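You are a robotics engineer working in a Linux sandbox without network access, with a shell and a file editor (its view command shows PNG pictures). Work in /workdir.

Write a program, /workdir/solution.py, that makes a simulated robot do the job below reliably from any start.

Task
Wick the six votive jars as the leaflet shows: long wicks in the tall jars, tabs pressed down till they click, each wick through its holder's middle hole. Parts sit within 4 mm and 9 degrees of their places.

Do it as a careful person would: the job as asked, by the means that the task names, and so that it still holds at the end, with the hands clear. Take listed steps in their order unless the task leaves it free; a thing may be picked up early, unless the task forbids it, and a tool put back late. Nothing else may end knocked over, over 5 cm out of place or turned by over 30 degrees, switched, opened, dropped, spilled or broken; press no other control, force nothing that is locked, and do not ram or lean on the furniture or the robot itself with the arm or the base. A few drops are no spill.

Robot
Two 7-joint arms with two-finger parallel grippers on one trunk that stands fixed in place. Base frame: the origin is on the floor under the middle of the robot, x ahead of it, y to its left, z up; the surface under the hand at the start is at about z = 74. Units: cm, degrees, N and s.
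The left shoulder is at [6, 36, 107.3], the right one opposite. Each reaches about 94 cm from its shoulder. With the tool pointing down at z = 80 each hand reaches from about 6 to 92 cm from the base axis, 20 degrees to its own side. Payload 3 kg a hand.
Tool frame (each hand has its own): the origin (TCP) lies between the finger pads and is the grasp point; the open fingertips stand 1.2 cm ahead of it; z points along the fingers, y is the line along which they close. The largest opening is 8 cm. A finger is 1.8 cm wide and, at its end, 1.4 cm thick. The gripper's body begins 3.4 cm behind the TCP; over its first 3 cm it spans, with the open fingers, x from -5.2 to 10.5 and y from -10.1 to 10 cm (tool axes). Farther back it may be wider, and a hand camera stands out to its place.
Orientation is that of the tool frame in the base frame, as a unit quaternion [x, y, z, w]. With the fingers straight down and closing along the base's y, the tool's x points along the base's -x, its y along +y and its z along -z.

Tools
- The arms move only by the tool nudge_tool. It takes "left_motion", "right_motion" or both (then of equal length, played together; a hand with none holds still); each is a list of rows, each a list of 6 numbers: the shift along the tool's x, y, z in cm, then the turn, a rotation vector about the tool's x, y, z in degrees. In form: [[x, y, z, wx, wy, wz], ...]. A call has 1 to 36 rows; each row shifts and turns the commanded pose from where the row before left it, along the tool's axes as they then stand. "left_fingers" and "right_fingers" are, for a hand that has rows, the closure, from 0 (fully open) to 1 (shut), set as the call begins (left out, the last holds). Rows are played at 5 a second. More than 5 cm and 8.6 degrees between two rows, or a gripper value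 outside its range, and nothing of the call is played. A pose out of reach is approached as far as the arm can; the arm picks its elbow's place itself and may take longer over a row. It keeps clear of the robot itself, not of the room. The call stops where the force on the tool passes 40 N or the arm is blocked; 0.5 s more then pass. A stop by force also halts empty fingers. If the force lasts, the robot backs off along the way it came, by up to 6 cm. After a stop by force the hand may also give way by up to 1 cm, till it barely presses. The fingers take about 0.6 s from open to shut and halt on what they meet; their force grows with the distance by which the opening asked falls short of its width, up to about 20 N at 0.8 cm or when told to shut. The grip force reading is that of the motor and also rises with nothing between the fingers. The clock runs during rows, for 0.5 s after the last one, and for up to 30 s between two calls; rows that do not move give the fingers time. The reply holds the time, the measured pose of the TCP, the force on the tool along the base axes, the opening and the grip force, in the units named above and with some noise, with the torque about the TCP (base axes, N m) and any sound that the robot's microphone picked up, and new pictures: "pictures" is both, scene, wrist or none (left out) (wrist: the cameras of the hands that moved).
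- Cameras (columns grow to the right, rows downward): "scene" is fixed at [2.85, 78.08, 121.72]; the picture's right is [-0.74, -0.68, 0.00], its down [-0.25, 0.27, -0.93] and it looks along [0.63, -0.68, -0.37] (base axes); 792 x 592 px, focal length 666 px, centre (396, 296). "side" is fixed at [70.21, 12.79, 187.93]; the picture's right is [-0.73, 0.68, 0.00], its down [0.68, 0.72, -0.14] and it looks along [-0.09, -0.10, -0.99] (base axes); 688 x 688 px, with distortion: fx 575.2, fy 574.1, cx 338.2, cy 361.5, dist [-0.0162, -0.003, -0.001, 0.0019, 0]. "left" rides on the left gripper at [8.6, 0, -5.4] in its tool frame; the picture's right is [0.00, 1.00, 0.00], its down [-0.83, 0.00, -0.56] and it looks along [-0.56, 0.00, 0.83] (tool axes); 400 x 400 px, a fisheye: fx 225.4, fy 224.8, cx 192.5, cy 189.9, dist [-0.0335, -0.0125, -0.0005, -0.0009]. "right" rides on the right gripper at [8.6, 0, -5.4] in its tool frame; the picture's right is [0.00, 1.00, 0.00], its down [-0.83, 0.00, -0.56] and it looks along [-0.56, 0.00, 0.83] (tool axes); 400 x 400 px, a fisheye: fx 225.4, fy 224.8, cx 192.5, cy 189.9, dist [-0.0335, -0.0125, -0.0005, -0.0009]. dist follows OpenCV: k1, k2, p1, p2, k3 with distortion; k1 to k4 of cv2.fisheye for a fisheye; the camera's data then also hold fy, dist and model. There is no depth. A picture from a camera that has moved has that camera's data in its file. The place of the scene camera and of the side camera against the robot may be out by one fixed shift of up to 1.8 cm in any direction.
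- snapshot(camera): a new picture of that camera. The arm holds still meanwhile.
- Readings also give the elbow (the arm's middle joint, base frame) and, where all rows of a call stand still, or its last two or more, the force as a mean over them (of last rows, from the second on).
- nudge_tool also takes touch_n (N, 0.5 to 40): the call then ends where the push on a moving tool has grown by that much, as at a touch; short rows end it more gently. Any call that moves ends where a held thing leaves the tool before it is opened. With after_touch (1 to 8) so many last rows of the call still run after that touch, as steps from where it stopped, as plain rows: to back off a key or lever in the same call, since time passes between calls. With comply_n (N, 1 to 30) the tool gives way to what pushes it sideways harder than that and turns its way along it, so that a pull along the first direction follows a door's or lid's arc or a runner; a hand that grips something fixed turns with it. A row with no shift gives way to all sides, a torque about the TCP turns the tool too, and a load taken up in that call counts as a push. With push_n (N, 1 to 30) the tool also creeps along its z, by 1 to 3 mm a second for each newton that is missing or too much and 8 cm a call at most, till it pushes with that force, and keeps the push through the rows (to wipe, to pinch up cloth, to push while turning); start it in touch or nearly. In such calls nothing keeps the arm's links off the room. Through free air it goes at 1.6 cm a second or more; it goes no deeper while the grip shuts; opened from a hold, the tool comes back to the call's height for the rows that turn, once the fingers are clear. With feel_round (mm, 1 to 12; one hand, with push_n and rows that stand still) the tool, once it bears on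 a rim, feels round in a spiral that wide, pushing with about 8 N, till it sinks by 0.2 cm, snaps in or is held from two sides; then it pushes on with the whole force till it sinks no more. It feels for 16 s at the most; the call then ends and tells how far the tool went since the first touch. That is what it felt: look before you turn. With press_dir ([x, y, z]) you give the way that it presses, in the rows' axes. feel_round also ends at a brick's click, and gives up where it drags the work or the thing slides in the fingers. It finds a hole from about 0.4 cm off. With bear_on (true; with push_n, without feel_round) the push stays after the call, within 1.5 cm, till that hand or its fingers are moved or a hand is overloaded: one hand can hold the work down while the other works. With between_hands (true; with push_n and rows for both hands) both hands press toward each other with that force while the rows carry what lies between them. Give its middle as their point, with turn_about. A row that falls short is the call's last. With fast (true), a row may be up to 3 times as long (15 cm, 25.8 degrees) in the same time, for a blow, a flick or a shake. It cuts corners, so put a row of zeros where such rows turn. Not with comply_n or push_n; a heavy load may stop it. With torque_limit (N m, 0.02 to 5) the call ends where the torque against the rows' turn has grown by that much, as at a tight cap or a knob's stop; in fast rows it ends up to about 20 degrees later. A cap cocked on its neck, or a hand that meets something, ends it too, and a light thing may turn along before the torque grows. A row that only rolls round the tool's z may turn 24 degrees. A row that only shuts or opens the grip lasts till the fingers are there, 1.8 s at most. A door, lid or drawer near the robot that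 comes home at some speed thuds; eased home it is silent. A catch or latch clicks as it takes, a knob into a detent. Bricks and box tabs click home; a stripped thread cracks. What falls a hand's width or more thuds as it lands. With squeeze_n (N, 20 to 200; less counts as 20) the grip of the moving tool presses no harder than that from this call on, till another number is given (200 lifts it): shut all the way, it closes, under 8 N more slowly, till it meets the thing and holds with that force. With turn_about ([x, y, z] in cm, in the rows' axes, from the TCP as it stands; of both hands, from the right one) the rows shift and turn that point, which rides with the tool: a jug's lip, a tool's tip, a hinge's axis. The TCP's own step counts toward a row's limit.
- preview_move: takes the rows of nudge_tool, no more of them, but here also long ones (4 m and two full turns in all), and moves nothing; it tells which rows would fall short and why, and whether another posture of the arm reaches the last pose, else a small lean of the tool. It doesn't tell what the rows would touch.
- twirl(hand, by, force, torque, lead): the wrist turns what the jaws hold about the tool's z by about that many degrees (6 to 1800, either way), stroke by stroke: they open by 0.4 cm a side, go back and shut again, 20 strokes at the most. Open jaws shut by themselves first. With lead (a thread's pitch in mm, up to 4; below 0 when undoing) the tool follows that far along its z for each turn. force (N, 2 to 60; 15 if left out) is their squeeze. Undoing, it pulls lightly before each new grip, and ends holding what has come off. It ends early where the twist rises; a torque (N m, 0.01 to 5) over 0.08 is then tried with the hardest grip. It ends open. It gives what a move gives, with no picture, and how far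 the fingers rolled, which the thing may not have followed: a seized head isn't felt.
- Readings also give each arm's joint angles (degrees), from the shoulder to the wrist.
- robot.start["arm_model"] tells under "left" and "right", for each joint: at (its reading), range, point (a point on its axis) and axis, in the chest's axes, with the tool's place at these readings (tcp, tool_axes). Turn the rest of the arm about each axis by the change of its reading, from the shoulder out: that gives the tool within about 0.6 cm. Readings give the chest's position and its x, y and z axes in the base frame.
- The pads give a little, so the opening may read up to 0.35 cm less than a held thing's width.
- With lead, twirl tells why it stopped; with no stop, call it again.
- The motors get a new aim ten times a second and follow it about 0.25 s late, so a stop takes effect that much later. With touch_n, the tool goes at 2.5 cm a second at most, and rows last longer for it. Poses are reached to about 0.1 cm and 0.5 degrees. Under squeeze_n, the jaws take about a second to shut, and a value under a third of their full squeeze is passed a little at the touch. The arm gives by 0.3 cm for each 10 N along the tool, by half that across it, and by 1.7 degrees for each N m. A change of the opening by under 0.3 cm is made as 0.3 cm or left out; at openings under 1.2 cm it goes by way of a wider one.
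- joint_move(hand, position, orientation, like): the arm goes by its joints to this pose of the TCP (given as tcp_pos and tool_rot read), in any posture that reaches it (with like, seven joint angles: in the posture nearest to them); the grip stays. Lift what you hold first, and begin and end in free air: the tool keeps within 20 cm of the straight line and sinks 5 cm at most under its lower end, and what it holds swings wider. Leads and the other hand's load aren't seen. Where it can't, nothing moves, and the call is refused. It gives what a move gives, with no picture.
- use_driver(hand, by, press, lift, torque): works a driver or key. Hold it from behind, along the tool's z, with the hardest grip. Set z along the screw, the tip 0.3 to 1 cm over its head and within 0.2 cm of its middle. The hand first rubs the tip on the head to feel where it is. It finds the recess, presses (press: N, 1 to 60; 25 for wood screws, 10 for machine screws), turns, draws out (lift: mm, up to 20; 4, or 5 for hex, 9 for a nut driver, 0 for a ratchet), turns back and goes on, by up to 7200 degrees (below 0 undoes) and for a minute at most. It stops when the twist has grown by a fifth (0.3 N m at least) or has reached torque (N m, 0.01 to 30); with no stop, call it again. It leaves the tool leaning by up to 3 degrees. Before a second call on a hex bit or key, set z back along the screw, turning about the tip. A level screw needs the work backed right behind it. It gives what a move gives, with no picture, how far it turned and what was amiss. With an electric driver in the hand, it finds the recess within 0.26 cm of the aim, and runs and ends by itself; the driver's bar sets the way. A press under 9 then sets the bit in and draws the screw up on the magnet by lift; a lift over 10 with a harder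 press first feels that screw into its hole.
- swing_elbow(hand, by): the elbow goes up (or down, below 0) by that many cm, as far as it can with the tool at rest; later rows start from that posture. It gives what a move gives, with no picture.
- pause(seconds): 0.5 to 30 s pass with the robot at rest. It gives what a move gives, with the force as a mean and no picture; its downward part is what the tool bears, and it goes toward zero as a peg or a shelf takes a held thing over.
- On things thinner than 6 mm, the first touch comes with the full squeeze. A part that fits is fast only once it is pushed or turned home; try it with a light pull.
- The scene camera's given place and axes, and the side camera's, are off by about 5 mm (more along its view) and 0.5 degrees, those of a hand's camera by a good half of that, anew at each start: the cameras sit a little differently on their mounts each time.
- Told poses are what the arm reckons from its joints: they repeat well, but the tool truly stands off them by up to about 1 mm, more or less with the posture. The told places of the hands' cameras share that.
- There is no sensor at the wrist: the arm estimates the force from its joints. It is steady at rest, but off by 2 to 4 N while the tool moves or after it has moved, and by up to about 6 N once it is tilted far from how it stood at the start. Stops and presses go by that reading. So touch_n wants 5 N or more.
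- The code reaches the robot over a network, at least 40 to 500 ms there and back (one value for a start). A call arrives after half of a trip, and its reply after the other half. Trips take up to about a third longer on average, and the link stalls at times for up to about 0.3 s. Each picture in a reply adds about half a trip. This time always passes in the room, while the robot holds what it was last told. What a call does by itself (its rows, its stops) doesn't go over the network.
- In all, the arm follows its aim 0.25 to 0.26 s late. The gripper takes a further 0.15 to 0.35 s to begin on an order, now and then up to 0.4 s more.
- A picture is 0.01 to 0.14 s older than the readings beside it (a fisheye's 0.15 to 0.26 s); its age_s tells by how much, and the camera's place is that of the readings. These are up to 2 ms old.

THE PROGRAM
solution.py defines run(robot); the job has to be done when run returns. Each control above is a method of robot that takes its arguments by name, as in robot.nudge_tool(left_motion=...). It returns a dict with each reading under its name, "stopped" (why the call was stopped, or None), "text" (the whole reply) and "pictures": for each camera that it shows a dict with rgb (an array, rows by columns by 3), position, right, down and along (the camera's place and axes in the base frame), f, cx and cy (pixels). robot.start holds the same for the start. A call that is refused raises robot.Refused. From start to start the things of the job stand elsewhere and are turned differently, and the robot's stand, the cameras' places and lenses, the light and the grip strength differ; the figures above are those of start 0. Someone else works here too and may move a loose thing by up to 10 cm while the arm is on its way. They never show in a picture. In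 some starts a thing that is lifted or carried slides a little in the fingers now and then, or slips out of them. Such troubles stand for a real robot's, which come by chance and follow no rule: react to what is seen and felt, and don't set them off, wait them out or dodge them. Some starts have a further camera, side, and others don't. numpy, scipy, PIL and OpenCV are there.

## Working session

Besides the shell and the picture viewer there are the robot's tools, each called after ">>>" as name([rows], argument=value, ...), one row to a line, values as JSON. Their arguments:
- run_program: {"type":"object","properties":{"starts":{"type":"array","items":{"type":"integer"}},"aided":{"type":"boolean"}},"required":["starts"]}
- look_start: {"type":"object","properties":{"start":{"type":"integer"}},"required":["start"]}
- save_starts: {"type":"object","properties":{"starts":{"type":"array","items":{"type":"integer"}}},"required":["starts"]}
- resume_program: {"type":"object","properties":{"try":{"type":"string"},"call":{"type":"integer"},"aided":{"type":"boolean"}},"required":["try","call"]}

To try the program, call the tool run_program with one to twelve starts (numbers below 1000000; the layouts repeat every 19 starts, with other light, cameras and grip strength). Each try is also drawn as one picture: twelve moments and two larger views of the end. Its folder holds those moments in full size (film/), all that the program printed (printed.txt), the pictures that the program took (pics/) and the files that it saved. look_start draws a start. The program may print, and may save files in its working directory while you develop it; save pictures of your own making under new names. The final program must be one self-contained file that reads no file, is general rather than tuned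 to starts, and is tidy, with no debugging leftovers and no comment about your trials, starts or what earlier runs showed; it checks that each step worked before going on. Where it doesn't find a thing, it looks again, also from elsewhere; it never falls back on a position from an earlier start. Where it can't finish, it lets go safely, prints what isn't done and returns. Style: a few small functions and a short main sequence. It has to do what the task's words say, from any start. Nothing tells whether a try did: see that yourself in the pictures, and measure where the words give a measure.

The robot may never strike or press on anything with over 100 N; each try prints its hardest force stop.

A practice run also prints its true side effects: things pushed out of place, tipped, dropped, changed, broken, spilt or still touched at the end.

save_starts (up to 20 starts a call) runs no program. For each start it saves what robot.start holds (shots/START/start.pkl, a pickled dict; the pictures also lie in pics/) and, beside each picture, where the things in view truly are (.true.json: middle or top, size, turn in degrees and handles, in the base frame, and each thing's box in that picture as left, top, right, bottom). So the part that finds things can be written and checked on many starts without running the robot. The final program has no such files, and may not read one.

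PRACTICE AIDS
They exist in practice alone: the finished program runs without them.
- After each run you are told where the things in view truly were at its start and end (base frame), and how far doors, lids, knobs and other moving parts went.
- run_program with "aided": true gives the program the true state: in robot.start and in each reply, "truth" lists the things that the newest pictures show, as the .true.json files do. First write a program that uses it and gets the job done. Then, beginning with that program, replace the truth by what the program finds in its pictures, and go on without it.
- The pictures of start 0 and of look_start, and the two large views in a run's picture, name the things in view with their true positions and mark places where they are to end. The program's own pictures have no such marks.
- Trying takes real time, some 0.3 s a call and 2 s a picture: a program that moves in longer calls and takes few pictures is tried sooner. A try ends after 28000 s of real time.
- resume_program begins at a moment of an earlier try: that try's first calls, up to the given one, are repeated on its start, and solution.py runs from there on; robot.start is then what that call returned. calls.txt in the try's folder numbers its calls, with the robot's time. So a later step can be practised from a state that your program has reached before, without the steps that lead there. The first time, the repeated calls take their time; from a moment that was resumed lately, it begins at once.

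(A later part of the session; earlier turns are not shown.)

```bash
cd /workdir && wc -l dev/*.py && cat dev/mk.sh && cat dev/p1.py
```

```text
   204 dev/a1.py
    50 dev/base.py
    45 dev/cam.py
    12 dev/data.py
    27 dev/e1.py
    38 dev/e2.py
    12 dev/ev.py
    99 dev/harness.py
   448 dev/p1.py
   491 dev/p2.py
   372 dev/p3.py
  1311 dev/prog.py
    13 dev/show.py
  3122 total
#!/bin/bash
# mk.sh final | mk.sh "OPTIONS dict"
cd /workdir
cat dev/p1.py dev/p2.py dev/p3.py > dev/prog.py
if [ "$1" == final ]; then cp dev/prog.py solution.py; else (cat dev/prog.py; echo; echo "OPT = dict($1)"; cat dev/harness.py) > solution.py; fi
python -c "import ast;ast.parse(open('/workdir/solution.py').read())"
"""Wick six votive jars: jars into the board, wicks into the jars, holders over the wicks.

Units are cm and degrees in the base frame. A tool pose is [x, y, z, yaw, tilt]: the fingers close along a
level line, and a positive tilt points them toward the yaw's heading, which lowers the hand camera.
"""
from dataclasses import dataclass, field, replace
from functools import lru_cache
from itertools import groupby, islice, product

import cv2
import numpy as np
from scipy.ndimage import maximum_filter1d
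from scipy.optimize import least_squares
from scipy.spatial.transform import Rotation

TABLE = 74.0
BOARD_TOP, POCKET_FLOOR, POCKET_RADIUS = TABLE + 2.2, TABLE + 1.0, 3.03
STRIP_TOP, STRIP_FLOOR, RACK_TOP = TABLE + 2.0, TABLE + 1.0, TABLE + 2.9
JAR_RADIUS, JAR_FLOOR, HOLDER_RISE = 2.9, 0.7, 0.9
LENGTH = {"tall jar": 7.8, "short jar": 5.4, "long wick": 9.5, "short wick": 7.1, "end of wick": 3.0}
SLAB = {"board": (30.0, 20.0, BOARD_TOP), "strip": (25.0, 4.4, STRIP_TOP), "rack": (26.4, 9.6, TABLE + 2.0)}
CAMERA_PLACE = np.array([8.6, 0, -5.4])
CAMERA_AXES = np.array([[0, 1, 0], [-0.827, 0, -0.562], [-0.562, 0, 0.827]])
GRIPPER_PATCH = np.s_[372:395, 140:260]
AMBER, PALE = np.float32([2.0, -2.0, 0]), np.float32([0.3, 0.2, 0.8])
EX, EY, UP = np.eye(3)
RANDOM = np.random.default_rng(0)


class Setback(Exception):
    """A step went wrong, and may be tried again."""


class Unfinished(Exception):
    """A step can't be done."""


# ---------------------------------------------------------------- geometry

def wrap(angle, period=360):
    return (angle + period / 2) % period - period / 2


def heading(vector):
    return np.degrees(np.arctan2(vector[1], vector[0]))


def level(yaw):
    return np.array([np.cos(np.radians(yaw)), np.sin(np.radians(yaw)), 0.0])


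def turned(yaw, pitch=0.0):
    """Axes turned to a heading, with their x raised by the pitch."""
    return Rotation.from_euler("ZY", np.stack(np.broadcast_arrays(yaw, -pitch), -1), degrees=True).as_matrix()


def tool_axes(yaw, tilt):
    return turned(yaw, tilt) @ np.diag([-1.0, 1.0, -1.0])


def apart(a, b):
    """Level distance between points."""
    return np.linalg.norm(np.asarray(a)[..., :2] - np.asarray(b)[..., :2], axis=-1)


def unit(vector):
    return vector / np.linalg.norm(vector, axis=-1, keepdims=True)


def at_height(point, z):
    return np.array([point[0], point[1], z])


def lattice(xs, ys, zs):
    return np.array(list(product(xs, ys, zs)), float)


def span(low, high, step=1.0):
    return np.linspace(low, high, int(np.ceil(abs(high - low) / step)) + 1)


@dataclass(frozen=True, eq=False)
class Thing:
    """A part's pose. The origin is at its top (rim, tip or plate) and its z points up when it stands upright."""
    kind: str
    pos: np.ndarray
    axes: np.ndarray
    score: float = 0.0

    def point(self, local):
        return self.pos + np.asarray(local, float) @ self.axes.T

    def shifted(self, shift):
        return replace(self, pos=self.pos + shift)

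    @property
    def yaw(self):
        return heading(self.axes[:, 0])

    @property
    def lean(self):
        return np.degrees(np.arccos(np.clip(self.axes[2, 2], -1, 1)))


# ---------------------------------------------------------------- pictures

class View:
    """A hand-camera picture in log colour, balanced on the white gripper, which is then blanked out."""

    def __init__(self, picture, mount, gap):
        self.picture, self.mount = picture, mount
        self.told = np.array([picture["right"], picture["down"], picture["along"]], float)
        colour = np.log(picture["rgb"].astype(np.float32) + 20)
        colour -= np.median(colour[GRIPPER_PATCH], axis=(0, 1))
        blank = np.where(self.hidden(gap), np.nan, 0).astype(np.float32)[..., None]
        self.layers = {blur: cv2.GaussianBlur(colour, (0, 0), 0.7 * blur) + blank for blur in (1, 2, 4)}

    @property
    def axes(self):
        return Rotation.from_rotvec(self.mount[3:]).as_matrix() @ self.told

    @property
    def eye(self):
        return self.picture["position"] + self.mount[:3] @ self.told

    def lens(self, rays):
        """Pixels of rays given in the camera's axes."""
        picture = self.picture
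        off_axis = np.hypot(rays[..., 0], rays[..., 1]) + 1e-9
        angle = np.arctan2(off_axis, rays[..., 2])
        k1, k2, k3, k4 = map(float, picture["dist"])
        square = np.minimum(angle, 1.2) ** 2
        scale = angle * (1 + square * (k1 + square * (k2 + square * (k3 + square * k4)))) / off_axis
        return np.stack([rays[..., 0] * scale * float(picture["f"]) + float(picture["cx"]),
                         rays[..., 1] * scale * float(picture["fy"]) + float(picture["cy"])], -1)

    def hidden(self, gap):
        """Pixels that show the gripper or lie outside the lens circle."""
        solids = [lattice((-3, 2.6), (y, y + 1), (-9, -3.0)) for y in range(-12, 12)]
        for side in (1, -1):
            solids.append(lattice((-1.1, 1.2), side * (gap / 2 + np.array([0.0, 1.7])), (-0.9, 1.4)))
            solids.append(np.vstack([lattice((-1.2, 1.3), side * (gap / 2 + np.array([0.6, 1.9])), [-0.6]),
                                     lattice((-1.3, 1.5), side * (gap / 2 + np.array([1.0, 3.2])), (-2.0, -3.4))]))
        mask = np.ones(self.picture["rgb"].shape[:2], np.uint8)
        cv2.circle(mask, (round(self.picture["cx"]), round(self.picture["cy"])), int(0.96 * self.picture["f"]), 0, -1)
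        for solid in solids:
            pixels = self.lens((solid - CAMERA_PLACE) @ CAMERA_AXES.T).round().astype(np.int32)
            cv2.fillConvexPoly(mask, cv2.convexHull(pixels), 1)
        return mask > 0

    def pixels(self, points, precision=np.float32):
        return self.lens((points - self.eye).astype(precision) @ self.axes.T.astype(precision))

    def read(self, pixels, blur=1):
        grid = pixels.reshape(len(pixels), -1, 2).astype(np.float32)
        colours = cv2.remap(self.layers[blur], grid, None, cv2.INTER_LINEAR, borderValue=(np.nan,) * 3)
        return colours.reshape(*pixels.shape[:-1], 3)

    def colours(self, points, blur=1):
        return self.read(self.pixels(points), blur)

    def across(self, points, tangents, half_width, blur):
        """Colours on a curve and just to either side of it."""
        middle = self.pixels(points)
        normal = (self.pixels(points + 0.2 * tangents) - middle)[..., ::-1] * np.float32([1, -1])
        reach = half_width * self.picture["f"] / np.linalg.norm(points - self.eye, axis=-1) + 0.7 + 0.9 * blur
        normal *= (reach / (np.linalg.norm(normal, axis=-1) + 1e-6))[..., None]
        return [self.read(middle + side * normal, blur) for side in (0, 1, -1)]

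    def line(self, points, tangents, half_width, tint, blur):
        """From 0 to 1, how clearly a thin line runs through each point that has more of a tint than both sides."""
        middle, left, right = (colours @ tint for colours in self.across(points, tangents, half_width, blur))
        return soft(np.sqrt(np.maximum(middle - left, 0) * np.maximum(middle - right, 0)))

    def edge(self, points, tangents, blur):
        """From 0 to 1, how clearly the colour steps across each point."""
        _, left, right = self.across(points, tangents, 0.0, blur)
        return soft(np.linalg.norm(left - right, axis=-1) / 2)


def soft(contrast):
    return contrast / (np.abs(contrast) + 0.15)


def warmth(colours):
    """Red over green: below zero on the teal table, near zero on metal and paper, above it on wood and amber."""
    return colours[..., 0] - colours[..., 1]


def yellowness(colours):
    return colours[..., 1] - colours[..., 2]


def greyness(colours):
    """From 1 on bare metal to about -1 on anything coloured or black."""
    darkness = np.maximum(-0.9 - colours[..., 1], 0) / 2
    return 1 - np.minimum((np.hypot(warmth(colours), yellowness(colours) + 0.05) + darkness) / 0.14, 1.4) ** 2


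def seen_mean(samples, doubt=0.1):
    """Mean along the last axis over the samples in sight; it shrinks where few are."""
    seen = np.isfinite(samples)
    return np.where(seen, samples, 0).sum(-1) / ((1 - doubt) * seen.sum(-1) + doubt * samples.shape[-1])


# ---------------------------------------------------------------- shapes

def ring(radius, count, centre=(0, 0, 0)):
    """Points and tangents of a level circle."""
    angles = np.linspace(0, 2 * np.pi, count, endpoint=False)
    out = np.c_[np.cos(angles), np.sin(angles), np.zeros(count)]
    return np.stack([centre + radius * out, np.cross(UP, out)])


def stroke(start, end, count):
    """Points and tangents of a straight line."""
    start, end = np.array(start, float), np.array(end, float)
    points = start + (np.arange(count)[:, None] + 0.5) / count * (end - start)
    return np.stack([points, np.tile((end - start) / np.linalg.norm(end - start), (count, 1))])


def outline(length, width, step):
    corners = np.array([[1, 1, 0], [-1, 1, 0], [-1, -1, 0], [1, -1, 0]]) * [length / 2, width / 2, 0]
    return np.hstack([stroke(a, b, int(np.ceil(np.linalg.norm(a - b) / step)))
                      for a, b in zip(corners, np.roll(corners, 1, 0))])


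def placed(shape, pos, axes):
    """A shape's points and tangents at each of many poses."""
    axes = np.swapaxes(axes, -1, -2).astype(np.float32)
    points, tangents = shape.astype(np.float32)
    return pos[:, None].astype(np.float32) + points @ axes, tangents @ axes


def holder_side(side):
    """One long edge of a holder: narrow at the waist, stepping down toward both ends."""
    x = np.r_[np.linspace(-2.8, 2.8, 13), -4.2, -3.75, -3.25, 3.25, 3.75, 4.2]
    points = np.c_[x, side * np.minimum(0.73 + 0.036 * x ** 2, 1.2), -0.27 * np.maximum(np.ceil(2 * abs(x) - 6), 0)]
    return np.stack([points, np.c_[np.ones_like(x), side * 0.072 * x * (abs(x) < 3.5), 0 * x]])


POCKETS = lattice((-10, 0, 10), (-5, 5), [0])
STRIP_HOLES = lattice(4.0 * (np.arange(6) - 2.5), [0], [0])
RACK_SLOTS = lattice(4.3 * (np.arange(6) - 2.5), [0], [RACK_TOP - SLAB["rack"][2]])
HOLDER_HOLES = lattice((-1.78, 0, 1.78), [0], [0])
RIM, TAB = ring(2.71, 32, (0, 0, -0.03)), ring(0.67, 10, (0, 0, 0.05))
BOARD_EDGES = np.hstack([outline(30, 20, 2.5)] + [ring(POCKET_RADIUS, 14, centre) for centre in POCKETS])
STRIP_EDGES = np.hstack([outline(25, 4.4, 2.5)] + [ring(0.85, 8, centre) for centre in STRIP_HOLES])
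HOLDER_EDGES = np.hstack([holder_side(1), holder_side(-1)]
                         + [stroke((x, -1, -0.8), (x, 1, -0.8), 4) for x in (-4.45, 4.45)]
                         + [ring(radius, 8, centre) for centre, radius in zip(HOLDER_HOLES, (0.17, 0.32, 0.17))])
HOLDER_PLATE = np.hstack([stroke((-4, y, -0.1), (4, y, -0.1), 8) for y in (-0.45, 0.45)])


def match_board(view, kind, pos, axes, blur):
    return view.edge(*placed(BOARD_EDGES, pos, axes), blur)


def match_strip(view, kind, pos, axes, blur):
    return view.edge(*placed(STRIP_EDGES, pos, axes), blur)


def match_holder(view, kind, pos, axes, blur):
    """Grey metal within the holder's outline."""
    plate = view.colours(placed(HOLDER_PLATE, pos, axes)[0], blur)
    return np.hstack([view.edge(*placed(HOLDER_EDGES, pos, axes), blur), greyness(plate)])


def match_rack(view, kind, pos, axes, blur):
    across = turned(90)
    return np.hstack([match_holder(view, kind, pos + axes @ slot, axes @ across, blur) for slot in RACK_SLOTS])


def match_jar(view, kind, pos, axes, blur):
    """The rim, and for a jar that is not upright also the outline of its wall."""
    rim = view.line(*placed(RIM, pos, axes), 0.13, AMBER if kind == "tall jar" else PALE, blur)
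    if axes[0, 2, 2] > 0.8:
        return rim
    along = axes[:, None, :, 2]
    sight = view.eye - pos[:, None]
    sight -= along * (sight * along).sum(-1, keepdims=True)
    ratio = np.minimum(JAR_RADIUS / np.linalg.norm(sight, axis=-1, keepdims=True), 1)
    toward, beside = unit(sight), np.cross(along, unit(sight))
    depths = np.linspace(0.1, 0.9, 8)[:, None] * LENGTH[kind]
    angles = np.arccos(ratio) * np.linspace(-0.85, 0.85, 8)[:, None]
    curves = [(JAR_RADIUS * (ratio * toward + side * np.sqrt(1 - ratio ** 2) * beside) - depths * along, along)
              for side in (1, -1)]
    curves += [(JAR_RADIUS * (np.cos(angles) * toward + np.sin(angles) * beside) - depth * along,
                np.cos(angles) * beside - np.sin(angles) * toward) for depth in (0, LENGTH[kind])]
    return np.hstack([rim] + [view.edge(pos[:, None] + points, tangents, blur) for points, tangents in curves])


def match_wick(view, kind, pos, axes, blur):
    """A pale rod that ends at the tip, with a tab at its foot."""
    rod = np.hstack([stroke((0, 0, -0.1), (0, 0, 1 - LENGTH[kind]), 16), stroke((0, 0, 0.2), (0, 0, -0.3), 4),
                     stroke((0, 0, 0.2), (0, 0, 0.7), 4)])
    found = view.line(*placed(rod, pos, axes), 0.14, PALE, blur) * np.r_[np.full(20, 1.2), np.full(4, -1.2)]
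    if kind == "end of wick":
        return found
    return np.hstack([found, view.edge(*placed(TAB, pos - LENGTH[kind] * axes[:, :, 2], axes), blur)])


def match_tab(view, kind, pos, axes, blur):
    face = view.colours(placed(ring(0.35, 10), pos, axes)[0], blur)
    return np.hstack([view.edge(*placed(TAB, pos, axes), blur), greyness(face) / 2])


MATCH = {"board": match_board, "strip": match_strip, "rack": match_rack, "holder": match_holder,
         "jar": match_jar, "wick": match_wick, "tab": match_tab}
CLEARLY = {"board": 0.3, "strip": 0.4, "rack": 0.4, "holder": 0.3, "jar": 0.17, "wick": 0.4, "tab": 0.25}


def family(kind):
    return kind.split()[-1]


def scores(views, kind, pos, axes, blur=1):
    """How well a kind of thing, at each of many poses, matches the views."""
    match = MATCH[family(kind)]
    return np.concatenate([
        seen_mean(np.hstack([match(view, kind, pos[i:i + 4000], axes[i:i + 4000], blur) for view in views]))
        for i in range(0, len(pos), 4000)])


def fit(views, thing, shift, turn=(0, 0, 0), frame=np.eye(3), pivot=(0, 0, 0), blurs=(2, 2, 2, 1, 1, 1, 1, 1, 1)):
    """The best matching pose near the given one, by a shrinking random search along and about the frame's axes."""
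    spread = np.r_[shift, np.radians(turn)]
    free = spread > 0
    mean, cover = np.zeros(free.sum()), np.eye(free.sum())
    for blur in blurs:
        draws = np.vstack([mean, RANDOM.multivariate_normal(mean, cover, 60 * free.sum())])
        steps = np.zeros((len(draws), 6))
        steps[:, free] = draws * spread[free]
        axes = Rotation.from_rotvec(steps[:, 3:] @ frame.T).as_matrix() @ thing.axes
        pos = thing.point(pivot) + steps[:, :3] @ frame.T - axes @ np.asarray(pivot, float)
        found = scores(views, thing.kind, pos, axes, blur)
        best = np.argsort(0.002 * (draws ** 2).sum(1) - found)[:5 * free.sum() + 3]
        mean = np.average(draws[best], axis=0, weights=1 / np.arange(1, len(best) + 1))
        cover = 0.9 * (draws[best] - mean).T @ (draws[best] - mean) / len(best) + 0.1 * cover
    return Thing(thing.kind, pos[best[0]], axes[best[0]], found[best[0]])


# ---------------------------------------------------------------- finding things on the table

CELL = 0.5
FIELD = np.stack(np.meshgrid(np.arange(20, 110, CELL), np.arange(-62, 102, CELL), [0.0], indexing="ij"), -1)[:, :, 0]


def plan_view(views, z):
    """The table from straight above, as far as things lie at height z."""
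    total, weights = 0, 1e-12
    for view in views:
        colours = view.colours(FIELD + z * UP)
        weight = np.isfinite(colours[..., :1]) * np.linalg.norm(FIELD + z * UP - view.eye, axis=-1)[..., None] ** -6.0
        total, weights = total + np.nan_to_num(colours) * weight * 1e9, weights + weight * 1e9
    return np.where(weights > 1e-11, total / weights, np.nan)


def materials(views, z):
    """Masks of what the plan view shows."""
    colours = plan_view(views, z)
    table = (warmth(colours) < -0.13) & (yellowness(colours) < 0.15)
    light = colours[..., 1] - np.median(colours[table][:, 1])
    wood = (warmth(colours) + yellowness(colours) > 0.28) & (light > -0.45)
    grey = np.isfinite(light) & ~table & ~wood
    top = np.zeros(table.shape, np.uint8)
    cells = cv2.findNonZero(cv2.morphologyEx(table.astype(np.uint8), cv2.MORPH_OPEN, np.ones((7, 7), np.uint8)))
    top = cv2.fillConvexPoly(top, cv2.convexHull(cells), 1) > 0
    return {"table": table, "top": top, "wood": wood & top, "grey": grey & top,
            "dark": grey & top & (light < -0.4), "pale": grey & (light > -0.2)}


def best_rectangle(inside, around, size, yaws, open_back=False):
    """The rectangle that best covers one mask with the other in a band round it: (score, place, yaw)."""
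    reach = int((np.hypot(*size) / 2 + 3) / CELL)
    offsets = np.moveaxis(np.mgrid[-reach:reach + 1, -reach:reach + 1], 0, -1) * CELL
    best = []
    for yaw in yaws:
        local = offsets @ turned(yaw)[:2, :2]
        outside = (np.abs(local) - np.array(size) / 2).max(-1)
        core, band = outside < 0, (outside > 0.5) & (outside < 2.5) & ~(open_back & (local[..., 0] > 0))
        score = sum(cv2.filter2D(mask.astype(np.float32), -1, part / part.sum(), borderType=cv2.BORDER_CONSTANT)
                    for mask, part in ((inside, core), (around, band)))
        cell = np.unravel_index(score.argmax(), score.shape)
        best.append((score[cell] / 2, FIELD[cell], yaw))
    return max(best, key=lambda entry: entry[0])


def covered(thing, margin):
    """The cells of the plan view that a board, strip or rack takes up."""
    local = (FIELD - thing.pos) @ thing.axes
    return (np.abs(local[..., :2]) < np.array(SLAB[thing.kind][:2]) / 2 + margin).all(-1)


def find_slab(views, kind, inside, around):
    """The likeliest places by colour are tried until one also has the right shape."""
    *size, top = SLAB[kind]
    for _ in range(4):
        _, place, yaw = best_rectangle(inside, around, size, range(0, 180, 4))
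        slab = fit(views, Thing(kind, place + top * UP, turned(yaw)), (0.5, 0.5, 0), (0, 0, 2))
        if slab.score > 0.4:
            return slab
        inside = inside * ~covered(slab, 4)
    return None


def find_leaflet(views):
    """The leaflet, placed by its foot edge, from which it leans back."""
    seen = materials(views, TABLE)
    score, place, yaw = best_rectangle(seen["pale"], seen["table"] | seen["wood"], (8, 43), range(-40, 41, 3), True)
    return Thing("leaflet", place - 4 * level(yaw) + TABLE * UP + turned(yaw, 60) @ [15.4, 0, 0], turned(yaw, 60), score)


def peaks(places, values, distance, floor):
    """Indices of the best values over a floor that keep a distance from better ones."""
    chosen = []
    for index in np.argsort(-values)[:np.count_nonzero(values > floor)]:
        if all(np.linalg.norm(places[index] - places[other]) > distance for other in chosen):
            chosen.append(index)
    return chosen


def holder_in_slot(rack, slot):
    return Thing("holder", rack.point(slot), rack.axes @ turned(90))


def calibrate(views, rack):
    """Corrects a hand camera's mount, which the views share, until they all agree on where the holders lie."""
    mount, sightings = views[0].mount, []
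    for view in views:
        near = fit([view], rack, (0.4, 0.4, 0), (0, 0, 1))
        for slot in RACK_SLOTS:
            holder = fit([view], holder_in_slot(near, slot), (0.12, 0.12, 0), (0, 0, 1.5))
            if holder.score > 0.45 and unit(view.eye - holder.pos)[2] > 0.6:
                sightings.append((view, slot, view.pixels(holder.point(HOLDER_HOLES))))

    def moved_rack(values):
        return Thing("rack", rack.pos + [values[6], values[7], 0], turned(rack.yaw + values[8]))

    def misfit(values):
        mount[:] = values[:6]
        errors = [view.pixels(holder_in_slot(moved_rack(values), slot).point(HOLDER_HOLES), float) - pixels
                  for view, slot, pixels in sightings]
        return np.r_[np.ravel(errors), values[:3] / 0.4, values[3:6] / 0.008]

    solved = least_squares(misfit, np.r_[mount, 0, 0, 0], loss="soft_l1")
    errors = misfit(solved.x)
    return len(sightings) >= 10 and np.median(np.abs(errors[:-6])) < 0.6
```

```bash
cd /workdir && cat dev/p2.py
```

```text
def confirm(views, thing, shift=0.25):
    """The thing where the views show it, near where it was; None if they don't."""
    turn = 0 if is_round(thing) and thing.lean < 5 else 1.5
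    seen = fit(views, thing, (shift, shift, 0), (0, 0, turn))
    return seen if seen.score > CLEARLY[family(thing.kind)] and apart(seen.pos, thing.pos) < 1.5 else None


def find_wicks(views, strip):
    """The wicks in the strip; a long one shows an end where a short one has none."""
    wicks = []
    for hole in strip.point(STRIP_HOLES):
        for kind in ("long wick", "short wick"):
            end = Thing("end of wick", at_height(hole, STRIP_FLOOR + LENGTH[kind]), np.eye(3))
            seen = fit(views, end, (0.1, 0.1, 0), blurs=(2, 1, 1))
            if seen.score > 0.45 and apart(seen.pos, hole) < 0.6:
                wicks.append(replace(seen, kind=kind))
                break
    return wicks


# ---------------------------------------------------------------- what is known to be where

SOLIDS = {  # half length, half width, outer and inner radius, bottom and top of each piece
    "table": [(300, 300, 0, -1, -50, 0)], "leaflet": [(15.4, 21.4, 0, -1, -14, 0.3)],
    "board": [(15, 10, 0, -1, -2.2, 0)], "strip": [(12.5, 2.2, 0, -1, -2, 0)], "rack": [(13.2, 4.8, 0, -1, -2, 0)],
    "holder": [(4.45, 1.2, 0, -1, -HOLDER_RISE, 0)],
    **{kind: [(0, 0, JAR_RADIUS, 2.6, -LENGTH[kind], 0), (0, 0, JAR_RADIUS, -1, -LENGTH[kind], JAR_FLOOR - LENGTH[kind])]
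       for kind in ("tall jar", "short jar")},
    **{kind: [(0, 0, 0.14, -1, -LENGTH[kind], 0), (0, 0, 0.75, -1, -LENGTH[kind], 0.1 - LENGTH[kind])]
       for kind in ("long wick", "short wick")}}


def is_round(thing):
    return family(thing.kind) in ("jar", "wick")


def distance(thing, points):
    """How far points are from a thing; zero within it."""
    x, y, z = np.moveaxis((points - thing.pos) @ thing.axes, -1, 0)
    gaps = []
    for half_x, half_y, outer, inner, bottom, top in SOLIDS[thing.kind]:
        out = np.hypot(np.maximum(abs(x) - half_x, 0), np.maximum(abs(y) - half_y, 0))
        gaps.append(np.hypot(np.maximum(np.maximum(out - outer, inner - out), 0),
                             np.maximum(np.maximum(z - top, bottom - z), 0)))
    return np.min(gaps, axis=0)


@lru_cache
def hull(kind):
    """Points on the outside of a part, in its own frame."""
    points = []
    for half_x, half_y, outer, _, bottom, top in SOLIDS[kind]:
        section = ring(outer, 12)[0] if outer else lattice(span(-half_x, half_x, 1.5), (-half_y, half_y), [0])
        points += [section[::4 if outer and outer < 0.2 else 1] + z * UP for z in span(bottom, top, 2)]
    return np.vstack(points)


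def middle(thing):
    return thing.point([0, 0, -LENGTH.get(thing.kind, HOLDER_RISE) / 2])


def resting(kind, place, axes, floor):
    """A part with its middle over a place and its lowest point on a floor."""
    part = Thing(kind, np.zeros(3), axes)
    return part.shifted(at_height(place - middle(part), floor - part.point(hull(kind))[:, 2].min()))


@dataclass(eq=False)
class Station:
    """A pocket of the board, with the kinds of parts that it takes and those that it has."""
    pocket: np.ndarray
    kinds: dict
    parts: dict = field(default_factory=dict)

    def goal(self, step, board):
        kind = self.kinds[step]
        if step == "jar":
            return Thing(kind, at_height(board.point(self.pocket), POCKET_FLOOR + LENGTH[kind]), np.eye(3))
        jar = self.parts["jar"]
        if step == "wick":
            return Thing(kind, jar.point([0, 0, JAR_FLOOR - LENGTH[jar.kind] + LENGTH[kind]]), np.eye(3))
        return Thing(kind, at_height(self.parts["wick"].pos, jar.pos[2] + 0.1), turned(board.yaw + 90))


def stations_of(board):
    """The tall jars take the row that is farther from the robot's left shoulder."""
    stations = []
    far = np.sign(board.axes[:, 1] @ [1, -0.5, 0])
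    for side, jar, wick in ((far, "tall jar", "long wick"), (-far, "short jar", "short wick")):
        row = sorted(POCKETS[POCKETS[:, 1] * side > 0], key=lambda pocket: board.point(pocket) @ [0.3, 1, 0])
        stations += [Station(pocket, {"jar": jar, "wick": wick, "holder": "holder"}) for pocket in row]
    return stations


class Scene:
    """Where everything was last seen."""

    def __init__(self):
        self.fixed = {"table": Thing("table", TABLE * UP, np.eye(3))}
        self.loose, self.missing, self.stations = [], [], []
        self.top = None

    def things(self):
        return [*self.fixed.values(), *self.loose, *(p for station in self.stations for p in station.parts.values())]

    def distance(self, points, skip=None):
        return np.min([distance(thing, points) for thing in self.things() if thing is not skip], axis=0)

    def perches(self, centre, radius, step):
        """Points on the table, and on top of the things there, on which a part may have come to rest."""
        places = FIELD[::step, ::step][self.top[::step, ::step]]
        places = places[apart(places, centre) < radius]
        found = [places + TABLE * UP]
        for thing in self.things():
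            if thing.kind in SLAB:
                found[0] = found[0][distance(thing, found[0] + UP) > 0]
            if family(thing.kind) in (*SLAB, "holder", "jar") and thing.lean < 5:
                above = places + thing.pos[2] * UP
                found.append(above[(distance(thing, above) < 0.6) | (apart(above, thing.pos) < JAR_RADIUS)])
        return np.vstack(found)

    def is_free(self, part):
        """Whether a part could be there without cutting into anything else."""
        core = middle(part) + 0.7 * (part.point(hull(part.kind)) - middle(part))
        return (self.distance(core) == 0).mean() < 0.1 and all(
            np.linalg.norm(middle(part) - middle(other)) > 0.7 for other in self.things() if other.kind == part.kind)

    def free_spots(self):
        """Roomy places on the table, those near the board first."""
        inland = cv2.distanceTransform(self.top.astype(np.uint8), cv2.DIST_L2, 3)[::4, ::4].ravel() * CELL
        places = FIELD[::4, ::4].reshape(-1, 3) + (TABLE + 1) * UP
        room = np.minimum(self.distance(places, self.fixed["table"]), inland)
        worth = np.minimum(room, 12) - 0.2 * apart(places, self.fixed["board"].pos) - 100 * (room < 5.5)
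        return places[peaks(places, worth, 7, -10)[:12]]

    def lose(self, part):
        self.loose = [other for other in self.loose if other is not part]
        self.missing.append(part)

    def swap(self, old, new):
        self.loose = [part for part in self.loose if part is not old] + [new]


# ---------------------------------------------------------------- the arms

STILL = [0.0] * 6
REACH, CARRY_MARGIN = 71.0, 2.0


def balls(radius, xs, ys, zs):
    points = lattice(xs, ys, zs)
    return np.c_[points, np.full(len(points), radius)]


BODY = np.vstack([balls(1, (-1.3, 0, 1.3), span(-9.2, 9.2, 1.3), [-4.4]),
                  balls(2, (-1.3, 1.3), span(-8.4, 8.4, 2.2), [-7.5]),
                  balls(1.2, [-4.1], span(-3.3, 3.3, 1.4), (-6.2, -8)),
                  balls(1.2, (8.2, 9.5), (-0.4, 0.4), (-6.2, -7.4)), balls(1, (4, 5.5, 7), [0], [-8]),
                  balls(5, [0], [0], (-12, -15)), balls(6, [0], [0], (-19, -24))])
PAD = lattice(span(-0.9, 0.9, 0.05), [0], span(-0.9, 1.2, 0.05))


def finger_balls(gap):
    tips = balls(0.25, (-0.65, 0, 0.65), gap / 2 + np.array([0.25, 1.15]), (0.95, 0.3, -0.4))
    knuckles = balls(0.8, (-0.3, 0.3), gap / 2 + np.array([1.9]), (-1.9, -2.9))
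    return np.vstack([tips, knuckles, tips * [1, -1, 1, 1], knuckles * [1, -1, 1, 1]])


def spread_out(poses, local):
    """Where points of the tool frame are at each pose."""
    return poses[:, None, :3] + local @ np.swapaxes(tool_axes(poses[:, 3], poses[:, 4]), 1, 2)


def raised(pose, height):
    return pose + [0, 0, height, 0, 0]


def moved(pose, shift):
    return pose + np.r_[shift, 0, 0]


class Arm:
    """One arm with its commanded pose, its camera and the part that it holds."""

    def __init__(self, robot, name, scene):
        self.robot, self.name, self.scene = robot, name, scene
        self.side = 1 if name == "left" else -1
        self.shoulder = np.array([6, 36 * self.side, 107.3])
        self.mount, self.load, self.other, self.parked = np.zeros(6), None, None, True
        self.aim, self.heard, self.grip = np.zeros(5), "", None
        self.note(robot.start)
        self.sync()

    def note(self, reply):
        self.reply = reply
        self.pos = np.array(reply[f"{self.name}_tcp_pos"], float)
        self.axes = Rotation.from_quat(reply[f"{self.name}_tool_rot"]).as_matrix()
        self.gap = reply[f"{self.name}_gripper_width"]
        self.heard += str(reply.get("heard", ""))

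    def sync(self):
        """Takes the measured pose for the commanded one, as the robot does after a stop."""
        yaw = self.aim[3] + wrap(heading(self.axes[:, 1]) - 90 - self.aim[3])
        self.aim = np.r_[self.pos, yaw, np.degrees(np.arctan2(-self.axes[2, 0], -self.axes[2, 2]))]
        self.aim_axes = self.axes

    def into_tool(self, part):
        return replace(part, pos=(part.pos - self.pos) @ self.axes, axes=self.axes.T @ part.axes)

    def held(self):
        return replace(self.load, pos=self.pos + self.axes @ self.load.pos, axes=self.axes @ self.load.axes)

    def rows(self, poses, step, turn):
        """Rows that lead from the commanded pose through the given ones."""
        rows, last, pos, axes = [], self.aim, self.aim[:3], self.aim_axes
        for pose in poses:
            roll = Rotation.from_matrix(axes @ tool_axes(*last[3:]).T).as_rotvec()
            angle = np.linalg.norm((pose - last)[3:]) + np.degrees(np.linalg.norm(roll))
            count = int(max(np.linalg.norm((pose - last)[:3]) / step, angle / turn)) + 1
            for share in np.arange(1, count + 1) / count:
                goal = last + share * (pose - last)
                goal_axes = Rotation.from_rotvec(roll * (1 - share)).as_matrix() @ tool_axes(*goal[3:])
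                twist = Rotation.from_matrix(axes.T @ goal_axes).as_rotvec(degrees=True)
                rows.append(np.r_[(goal[:3] - pos) @ axes, twist].tolist())
                pos, axes = goal[:3], goal_axes
            last = pose
        return rows

    def play(self, rows, gap=None, **options):
        """Plays rows until one is stopped or falls short; tells whether all went through."""
        if gap is not None:
            options[f"{self.name}_fingers"] = float(np.clip(1 - gap / 8, 0, 1))
        for first in range(0, len(rows), 36):
            self.note(self.robot.nudge_tool(**{f"{self.name}_motion": rows[first:first + 36]}, **options))
            through = not self.reply["stopped"] and "out of reach" not in self.reply["text"]
            if not through or "push_n" in options:
                self.sync()
            if self.load and (self.gap < 0.4 * self.grip.width or "left the tool" in (self.reply["stopped"] or "")):
                self.scene.missing.append(self.held())
                self.load = None
                raise Setback("a part slipped out of the fingers")
            if not through:
                return False
        return True

    def move(self, *poses, step=3.0, **options):
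        rows = self.rows(poses, step, 7.5)
        self.aim, self.aim_axes = poses[-1], tool_axes(*poses[-1][3:])
        return self.play(rows, **options)

    def settle(self, pose):
        """Goes to a pose in free air, and makes up for what the arm falls short of it."""
        if not self.move(pose):
            raise Setback("the arm didn't get there")
        if np.linalg.norm(pose[:3] - self.pos) > 0.07 or np.abs(self.axes - self.aim_axes).max() > 0.007:
            self.sync()
            self.move(pose)

    def lower(self, height, touch, beyond=0.0, step=0.5):
        """Goes straight down to a touch that is due at a height; an early one has to be felt twice.

        Tells how far above that height the tool ends.
        """
        for _ in range(4):
            before = self.pos[2]
            self.move(raised(self.aim, height - beyond - before), step=step, touch_n=touch)
            if self.pos[2] < height + 0.25 or self.pos[2] > before - 0.15:
                break
        return self.pos[2] - height

    def push_down(self, force, **options):
        self.play([STILL] * 6, push_n=force, press_dir=(-UP @ self.axes).tolist(), **options)

    def set_gap(self, gap):
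        self.play([STILL] * 4, gap)

    def look(self):
        self.play([STILL] * 2, pictures="wrist")
        return View(self.reply["pictures"][self.name], self.mount, self.gap)

    def wrist(self, poses):
        """Where the wrist's last bend is, which lies off the tool's axis toward the shoulder."""
        along = tool_axes(poses[:, 3], poses[:, 4])[:, :, 2]
        back = poses[:, :3] - 20.7 * along - self.shoulder
        return self.shoulder + back - 8.8 * unit(back - along * (back * along).sum(1, keepdims=True))

    def stretch(self, poses):
        return np.linalg.norm(self.wrist(poses) - self.shoulder, axis=1)

    def twist(self, poses):
        """The yaw, counted from the middle of what the wrist allows."""
        return poses[..., 3] - heading((poses[..., :3] - self.shoulder).T) + 45 * self.side

    def unwound(self, poses):
        poses = np.array(poses, float)
        poses[..., 3] += wrap(self.twist(poses)) - self.twist(poses)
        return poses

    def strain(self, poses):
        """How awkward each pose is; infinite if out of reach."""
        stretch, twist = self.stretch(poses), self.twist(poses)
        cost = abs(twist - 45 * self.side) / 90 + 1.5 * np.maximum(stretch - 68.5, 0)
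        return np.where((stretch < REACH) & (abs(twist) < 155), cost, np.inf)

    def room(self, poses, shape, skip=None):
        """The least distance, at each pose, between things and a set of balls that ride with the tool."""
        return (self.scene.distance(spread_out(poses, shape[:, :3]), skip) - shape[:, 3]).min(1)

    def forearm_room(self, poses):
        wrist = self.wrist(poses)[:, None]
        return self.scene.distance(wrist + unit(self.shoulder - wrist) * np.c_[[0, 8, 16]]).min(1) - 6.5

    def reaches(self, *poses):
        reply = self.robot.preview_move(**{f"{self.name}_motion": self.rows(poses, 40, 60)})
        return "fall short" not in reply["text"]

    def route(self, goal, gap):
        """Poses that lead to a goal, or to just over it, passing low over whatever lies between."""
        share = np.linspace(0, 1, int(max(apart(self.aim, goal) / 1.5, abs(goal - self.aim)[3:].max() / 4)) + 2)
        ways = [self.aim + np.c_[share, share, share, turn, turn] * (goal - self.aim)
                for turn in (share, np.minimum(2 * share, 1), np.maximum(2 * share - 1, 0))]
        way = min(ways, key=lambda poses: max(self.stretch(poses).max(), REACH))
        shape = [BODY, finger_balls(self.gap), finger_balls(gap)]
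        if self.load:
            points = self.load.point(hull(self.load.kind))
            shape.append(np.c_[points, np.zeros(len(points))])
        lowest, way[:, 2] = way[:, 2].copy(), 115
        for _ in range(14):
            room = np.minimum(self.room(way, np.vstack(shape)), self.forearm_room(way))
            way[:, 2] = np.maximum(way[:, 2] - np.maximum(room - CARRY_MARGIN, 0), lowest)
        way[:, 2] = maximum_filter1d(way[:, 2], 5)
        return way

    def travel(self, goal, gap=None):
        """Rises clear, and only then sets the fingers and goes on; the other arm makes way first."""
        self.other.park()
        self.parked = False
        goal = self.unwound(goal)
        way = self.route(goal, self.gap if gap is None else gap)
        rise = way[0, 2] - self.aim[2]
        if not (rise < 0.3 or self.move(way[0], step=2)) or not self.move(*way[::-2][::-1], gap=gap):
            raise Setback("the arm was stopped on its way")

    def park(self):
        if not self.parked:
            self.travel([38, 62 * self.side, 106, 0, 0])
            self.parked = True

    def viewpoint(self, target, yaw, tilt, reach):
        """(cost, pose) for the pose nearest to the wished one that has the target in the middle of the picture."""
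        changes = lattice(range(-60, 61, 20), (-24, -12, 0, 12, 24), (0, 4, 8, 14))
        yaws, tilts, reaches = ([yaw, tilt, reach] + changes).T
        sight = CAMERA_PLACE + reaches[:, None] * CAMERA_AXES[2]
        poses = self.unwound(np.c_[target - np.einsum("nij,nj->ni", tool_axes(yaws, tilts), sight), yaws, tilts])
        room = self.room(poses, np.vstack([BODY, finger_balls(self.gap)]))
        cost = abs(changes) @ [0.03, 0.07, 0.15] + 0.3 * self.strain(poses) + 3 * np.maximum(CARRY_MARGIN - room, 0)
        return cost.min(), poses[cost.argmin()]

    def look_at(self, target, turns, tilt, reach):
        """Views of a target from several sides, as many as are in reach."""
        views = []
        for turn in turns:
            cost, pose = self.viewpoint(target, heading(target - self.shoulder) + turn, tilt, reach)
            if np.isfinite(cost):
                self.travel(pose)
                views.append(self.look())
        return views


# ---------------------------------------------------------------- choosing grips

@dataclass(frozen=True)
class Handling:
    spots: list     # where a part may be gripped and how wide it is there; the first spot is the one for fitting it
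    bites: tuple    # how far the fingertips may reach below that spot
    plays: tuple    # how much wider the fingers may be while they go over it
    release: float  # how much they open to let go


HANDLING = {
    "jar": Handling([((0, 0, -0.8), 5.75), ((0, 0, -2.5), 5.75), ((0, 0, -4.5), 5.75)], (1.2, 0.6), (2.25, 1.0), 1.2),
    "wick": Handling([((0, 0, -depth), 0.16) for depth in (0.7, 2, 3.5, 5)], (0.7, 0.45, 0.3, 0.2), (2.25, 1.2), 1.8),
    "holder": Handling([((0, 0, -0.1), 1.35)] + [((side * x, 0, z), width) for side in (1, -1)
                                                 for x, z, width in ((2, -0.1, 1.75), (3.8, -0.6, 2.3))],
                       (0.3, 0.15, 0.06), (1.25, 0.5), 0.45)}
TILTS = (-70, -60, -52, -45, -38, -30, -20, -10, 0, 10, 20, 30, 38, 45)


@dataclass(frozen=True, eq=False)
class Grip:
    arm: Arm
    part: Thing
    spot: tuple
    width: float
    gap: float
    firm: bool
    pose: np.ndarray
    cost: float

    @property
    def load(self):
        axes = tool_axes(*self.pose[3:])
        return replace(self.part, pos=(self.part.pos - self.pose[:3]) @ axes, axes=axes.T @ self.part.axes)


def closing_yaws(part):
    """The yaws at which the fingers close squarely on a part."""
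    if is_round(part) and not 5 < part.lean < 175:
        return np.arange(0, 360, 15.0)
    return heading(part.axes[:, 2 if is_round(part) else 0]) + np.array([0, 180.0])


def pitch(axes, yaw):
    """How far a part is pitched about the line on which the fingers close at this yaw."""
    return np.degrees(np.arctan2(-axes[:, 2] @ level(yaw), axes[2, 2]))


@lru_cache
def pad_point(tilt, bite):
    """The middle of the pads at a given height over their lowest corner."""
    height = PAD @ tool_axes(0, tilt)[2]
    return PAD[abs(height - height.min() - bite) < 0.03].mean(0)


def pose_for(load, goal, yaw):
    """The tool pose, at about this yaw, that brings a held part to a goal."""
    tilt = wrap(pitch(goal.axes, yaw) - pitch(tool_axes(0, 0) @ load.axes, 0))
    if not is_round(load):
        yaw += wrap(goal.yaw - heading(tool_axes(yaw, tilt) @ load.axes[:, 0]), 180)
    foot = [0, 0, -LENGTH.get(load.kind, 0)]
    return np.r_[goal.point(foot) - tool_axes(yaw, tilt) @ load.point(foot), yaw, tilt]


def handling_cost(arm, poses, gap, part):
    """How awkward or tight each pose is for gripping or releasing a part; infinite where it can't be done."""
    cost = arm.strain(poses) + abs(poses[:, 4]) / 16
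    cost[abs(poses[:, 4]) > 80] = np.inf
    valid = np.isfinite(cost)
    poses = poses[valid]
    own = (distance(part, spread_out(poses, BODY[:, :3])) - BODY[:, 3]).min(1)
    body = np.min([arm.room(poses, BODY, part), arm.forearm_room(poses), own + 0.8 * (own > 0.1)], axis=0)
    fingers = arm.room(poses, finger_balls(gap), part)
    tight = 4 * np.maximum(1.5 - body, 0) ** 2 + 12 * np.maximum(0.5 - fingers, 0) ** 2
    cost[valid] += np.where((body > 0.3) & (fingers > 0.02), tight, np.inf)
    return cost


def grips(arm, part):
    """The ways in which an arm can take a part where it lies."""
    found, handling = [], HANDLING[family(part.kind)]
    for rank, (spot, width) in enumerate(handling.spots):
        for bite, play in product(handling.bites, handling.plays):
            poses = arm.unwound([[*part.point(spot) - tool_axes(yaw, tilt) @ pad_point(tilt, bite), yaw, tilt]
                                 for yaw in closing_yaws(part) for tilt in TILTS])
            costs = handling_cost(arm, poses, width + play, part) + 0.5 * rank + 5 * (1 - bite / handling.bites[0])
            firm = rank == 0 and bite == handling.bites[0]
            found += [Grip(arm, part, spot, width, width + play, firm, pose, cost + 0.7 * arm.parked)
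                      for pose, cost in zip(poses, costs) if np.isfinite(cost)]
            if np.isfinite(costs).any():
                break
    return found


def transfers(choices, goal):
    """(cost, grip, pose) for the ways to bring a part to a goal with one of the grips, the best first."""
    def sort(grip):
        return grip.arm.name, grip.spot, round(pitch(grip.load.axes, 0) / 3)

    found = []
    for _, alike in groupby(sorted(choices, key=sort), sort):
        alike = sorted(alike, key=lambda grip: grip.cost)[:3]
        arm, gap = alike[0].arm, alike[0].width + HANDLING[family(goal.kind)].release
        poses = arm.unwound([pose_for(alike[0].load, goal, yaw) for yaw in closing_yaws(goal)])
        found += [(grip.cost + cost + abs(pose[3] - grip.pose[3]) / 300, grip, pose)
                  for pose, cost in zip(poses, handling_cost(arm, poses, gap, goal)) for grip in alike if cost < np.inf]
    return sorted(found, key=lambda option: option[0])


def first_in_reach(options):
    """The first option that the robot itself says it can reach."""
    refused = set()
    for cost, grip, pose in options[:40]:
        if grip in refused:
            continue
        if grip.arm.reaches(grip.pose, pose):
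            return grip, pose
        if not grip.arm.reaches(grip.pose):
            refused.add(grip)
    return None
```

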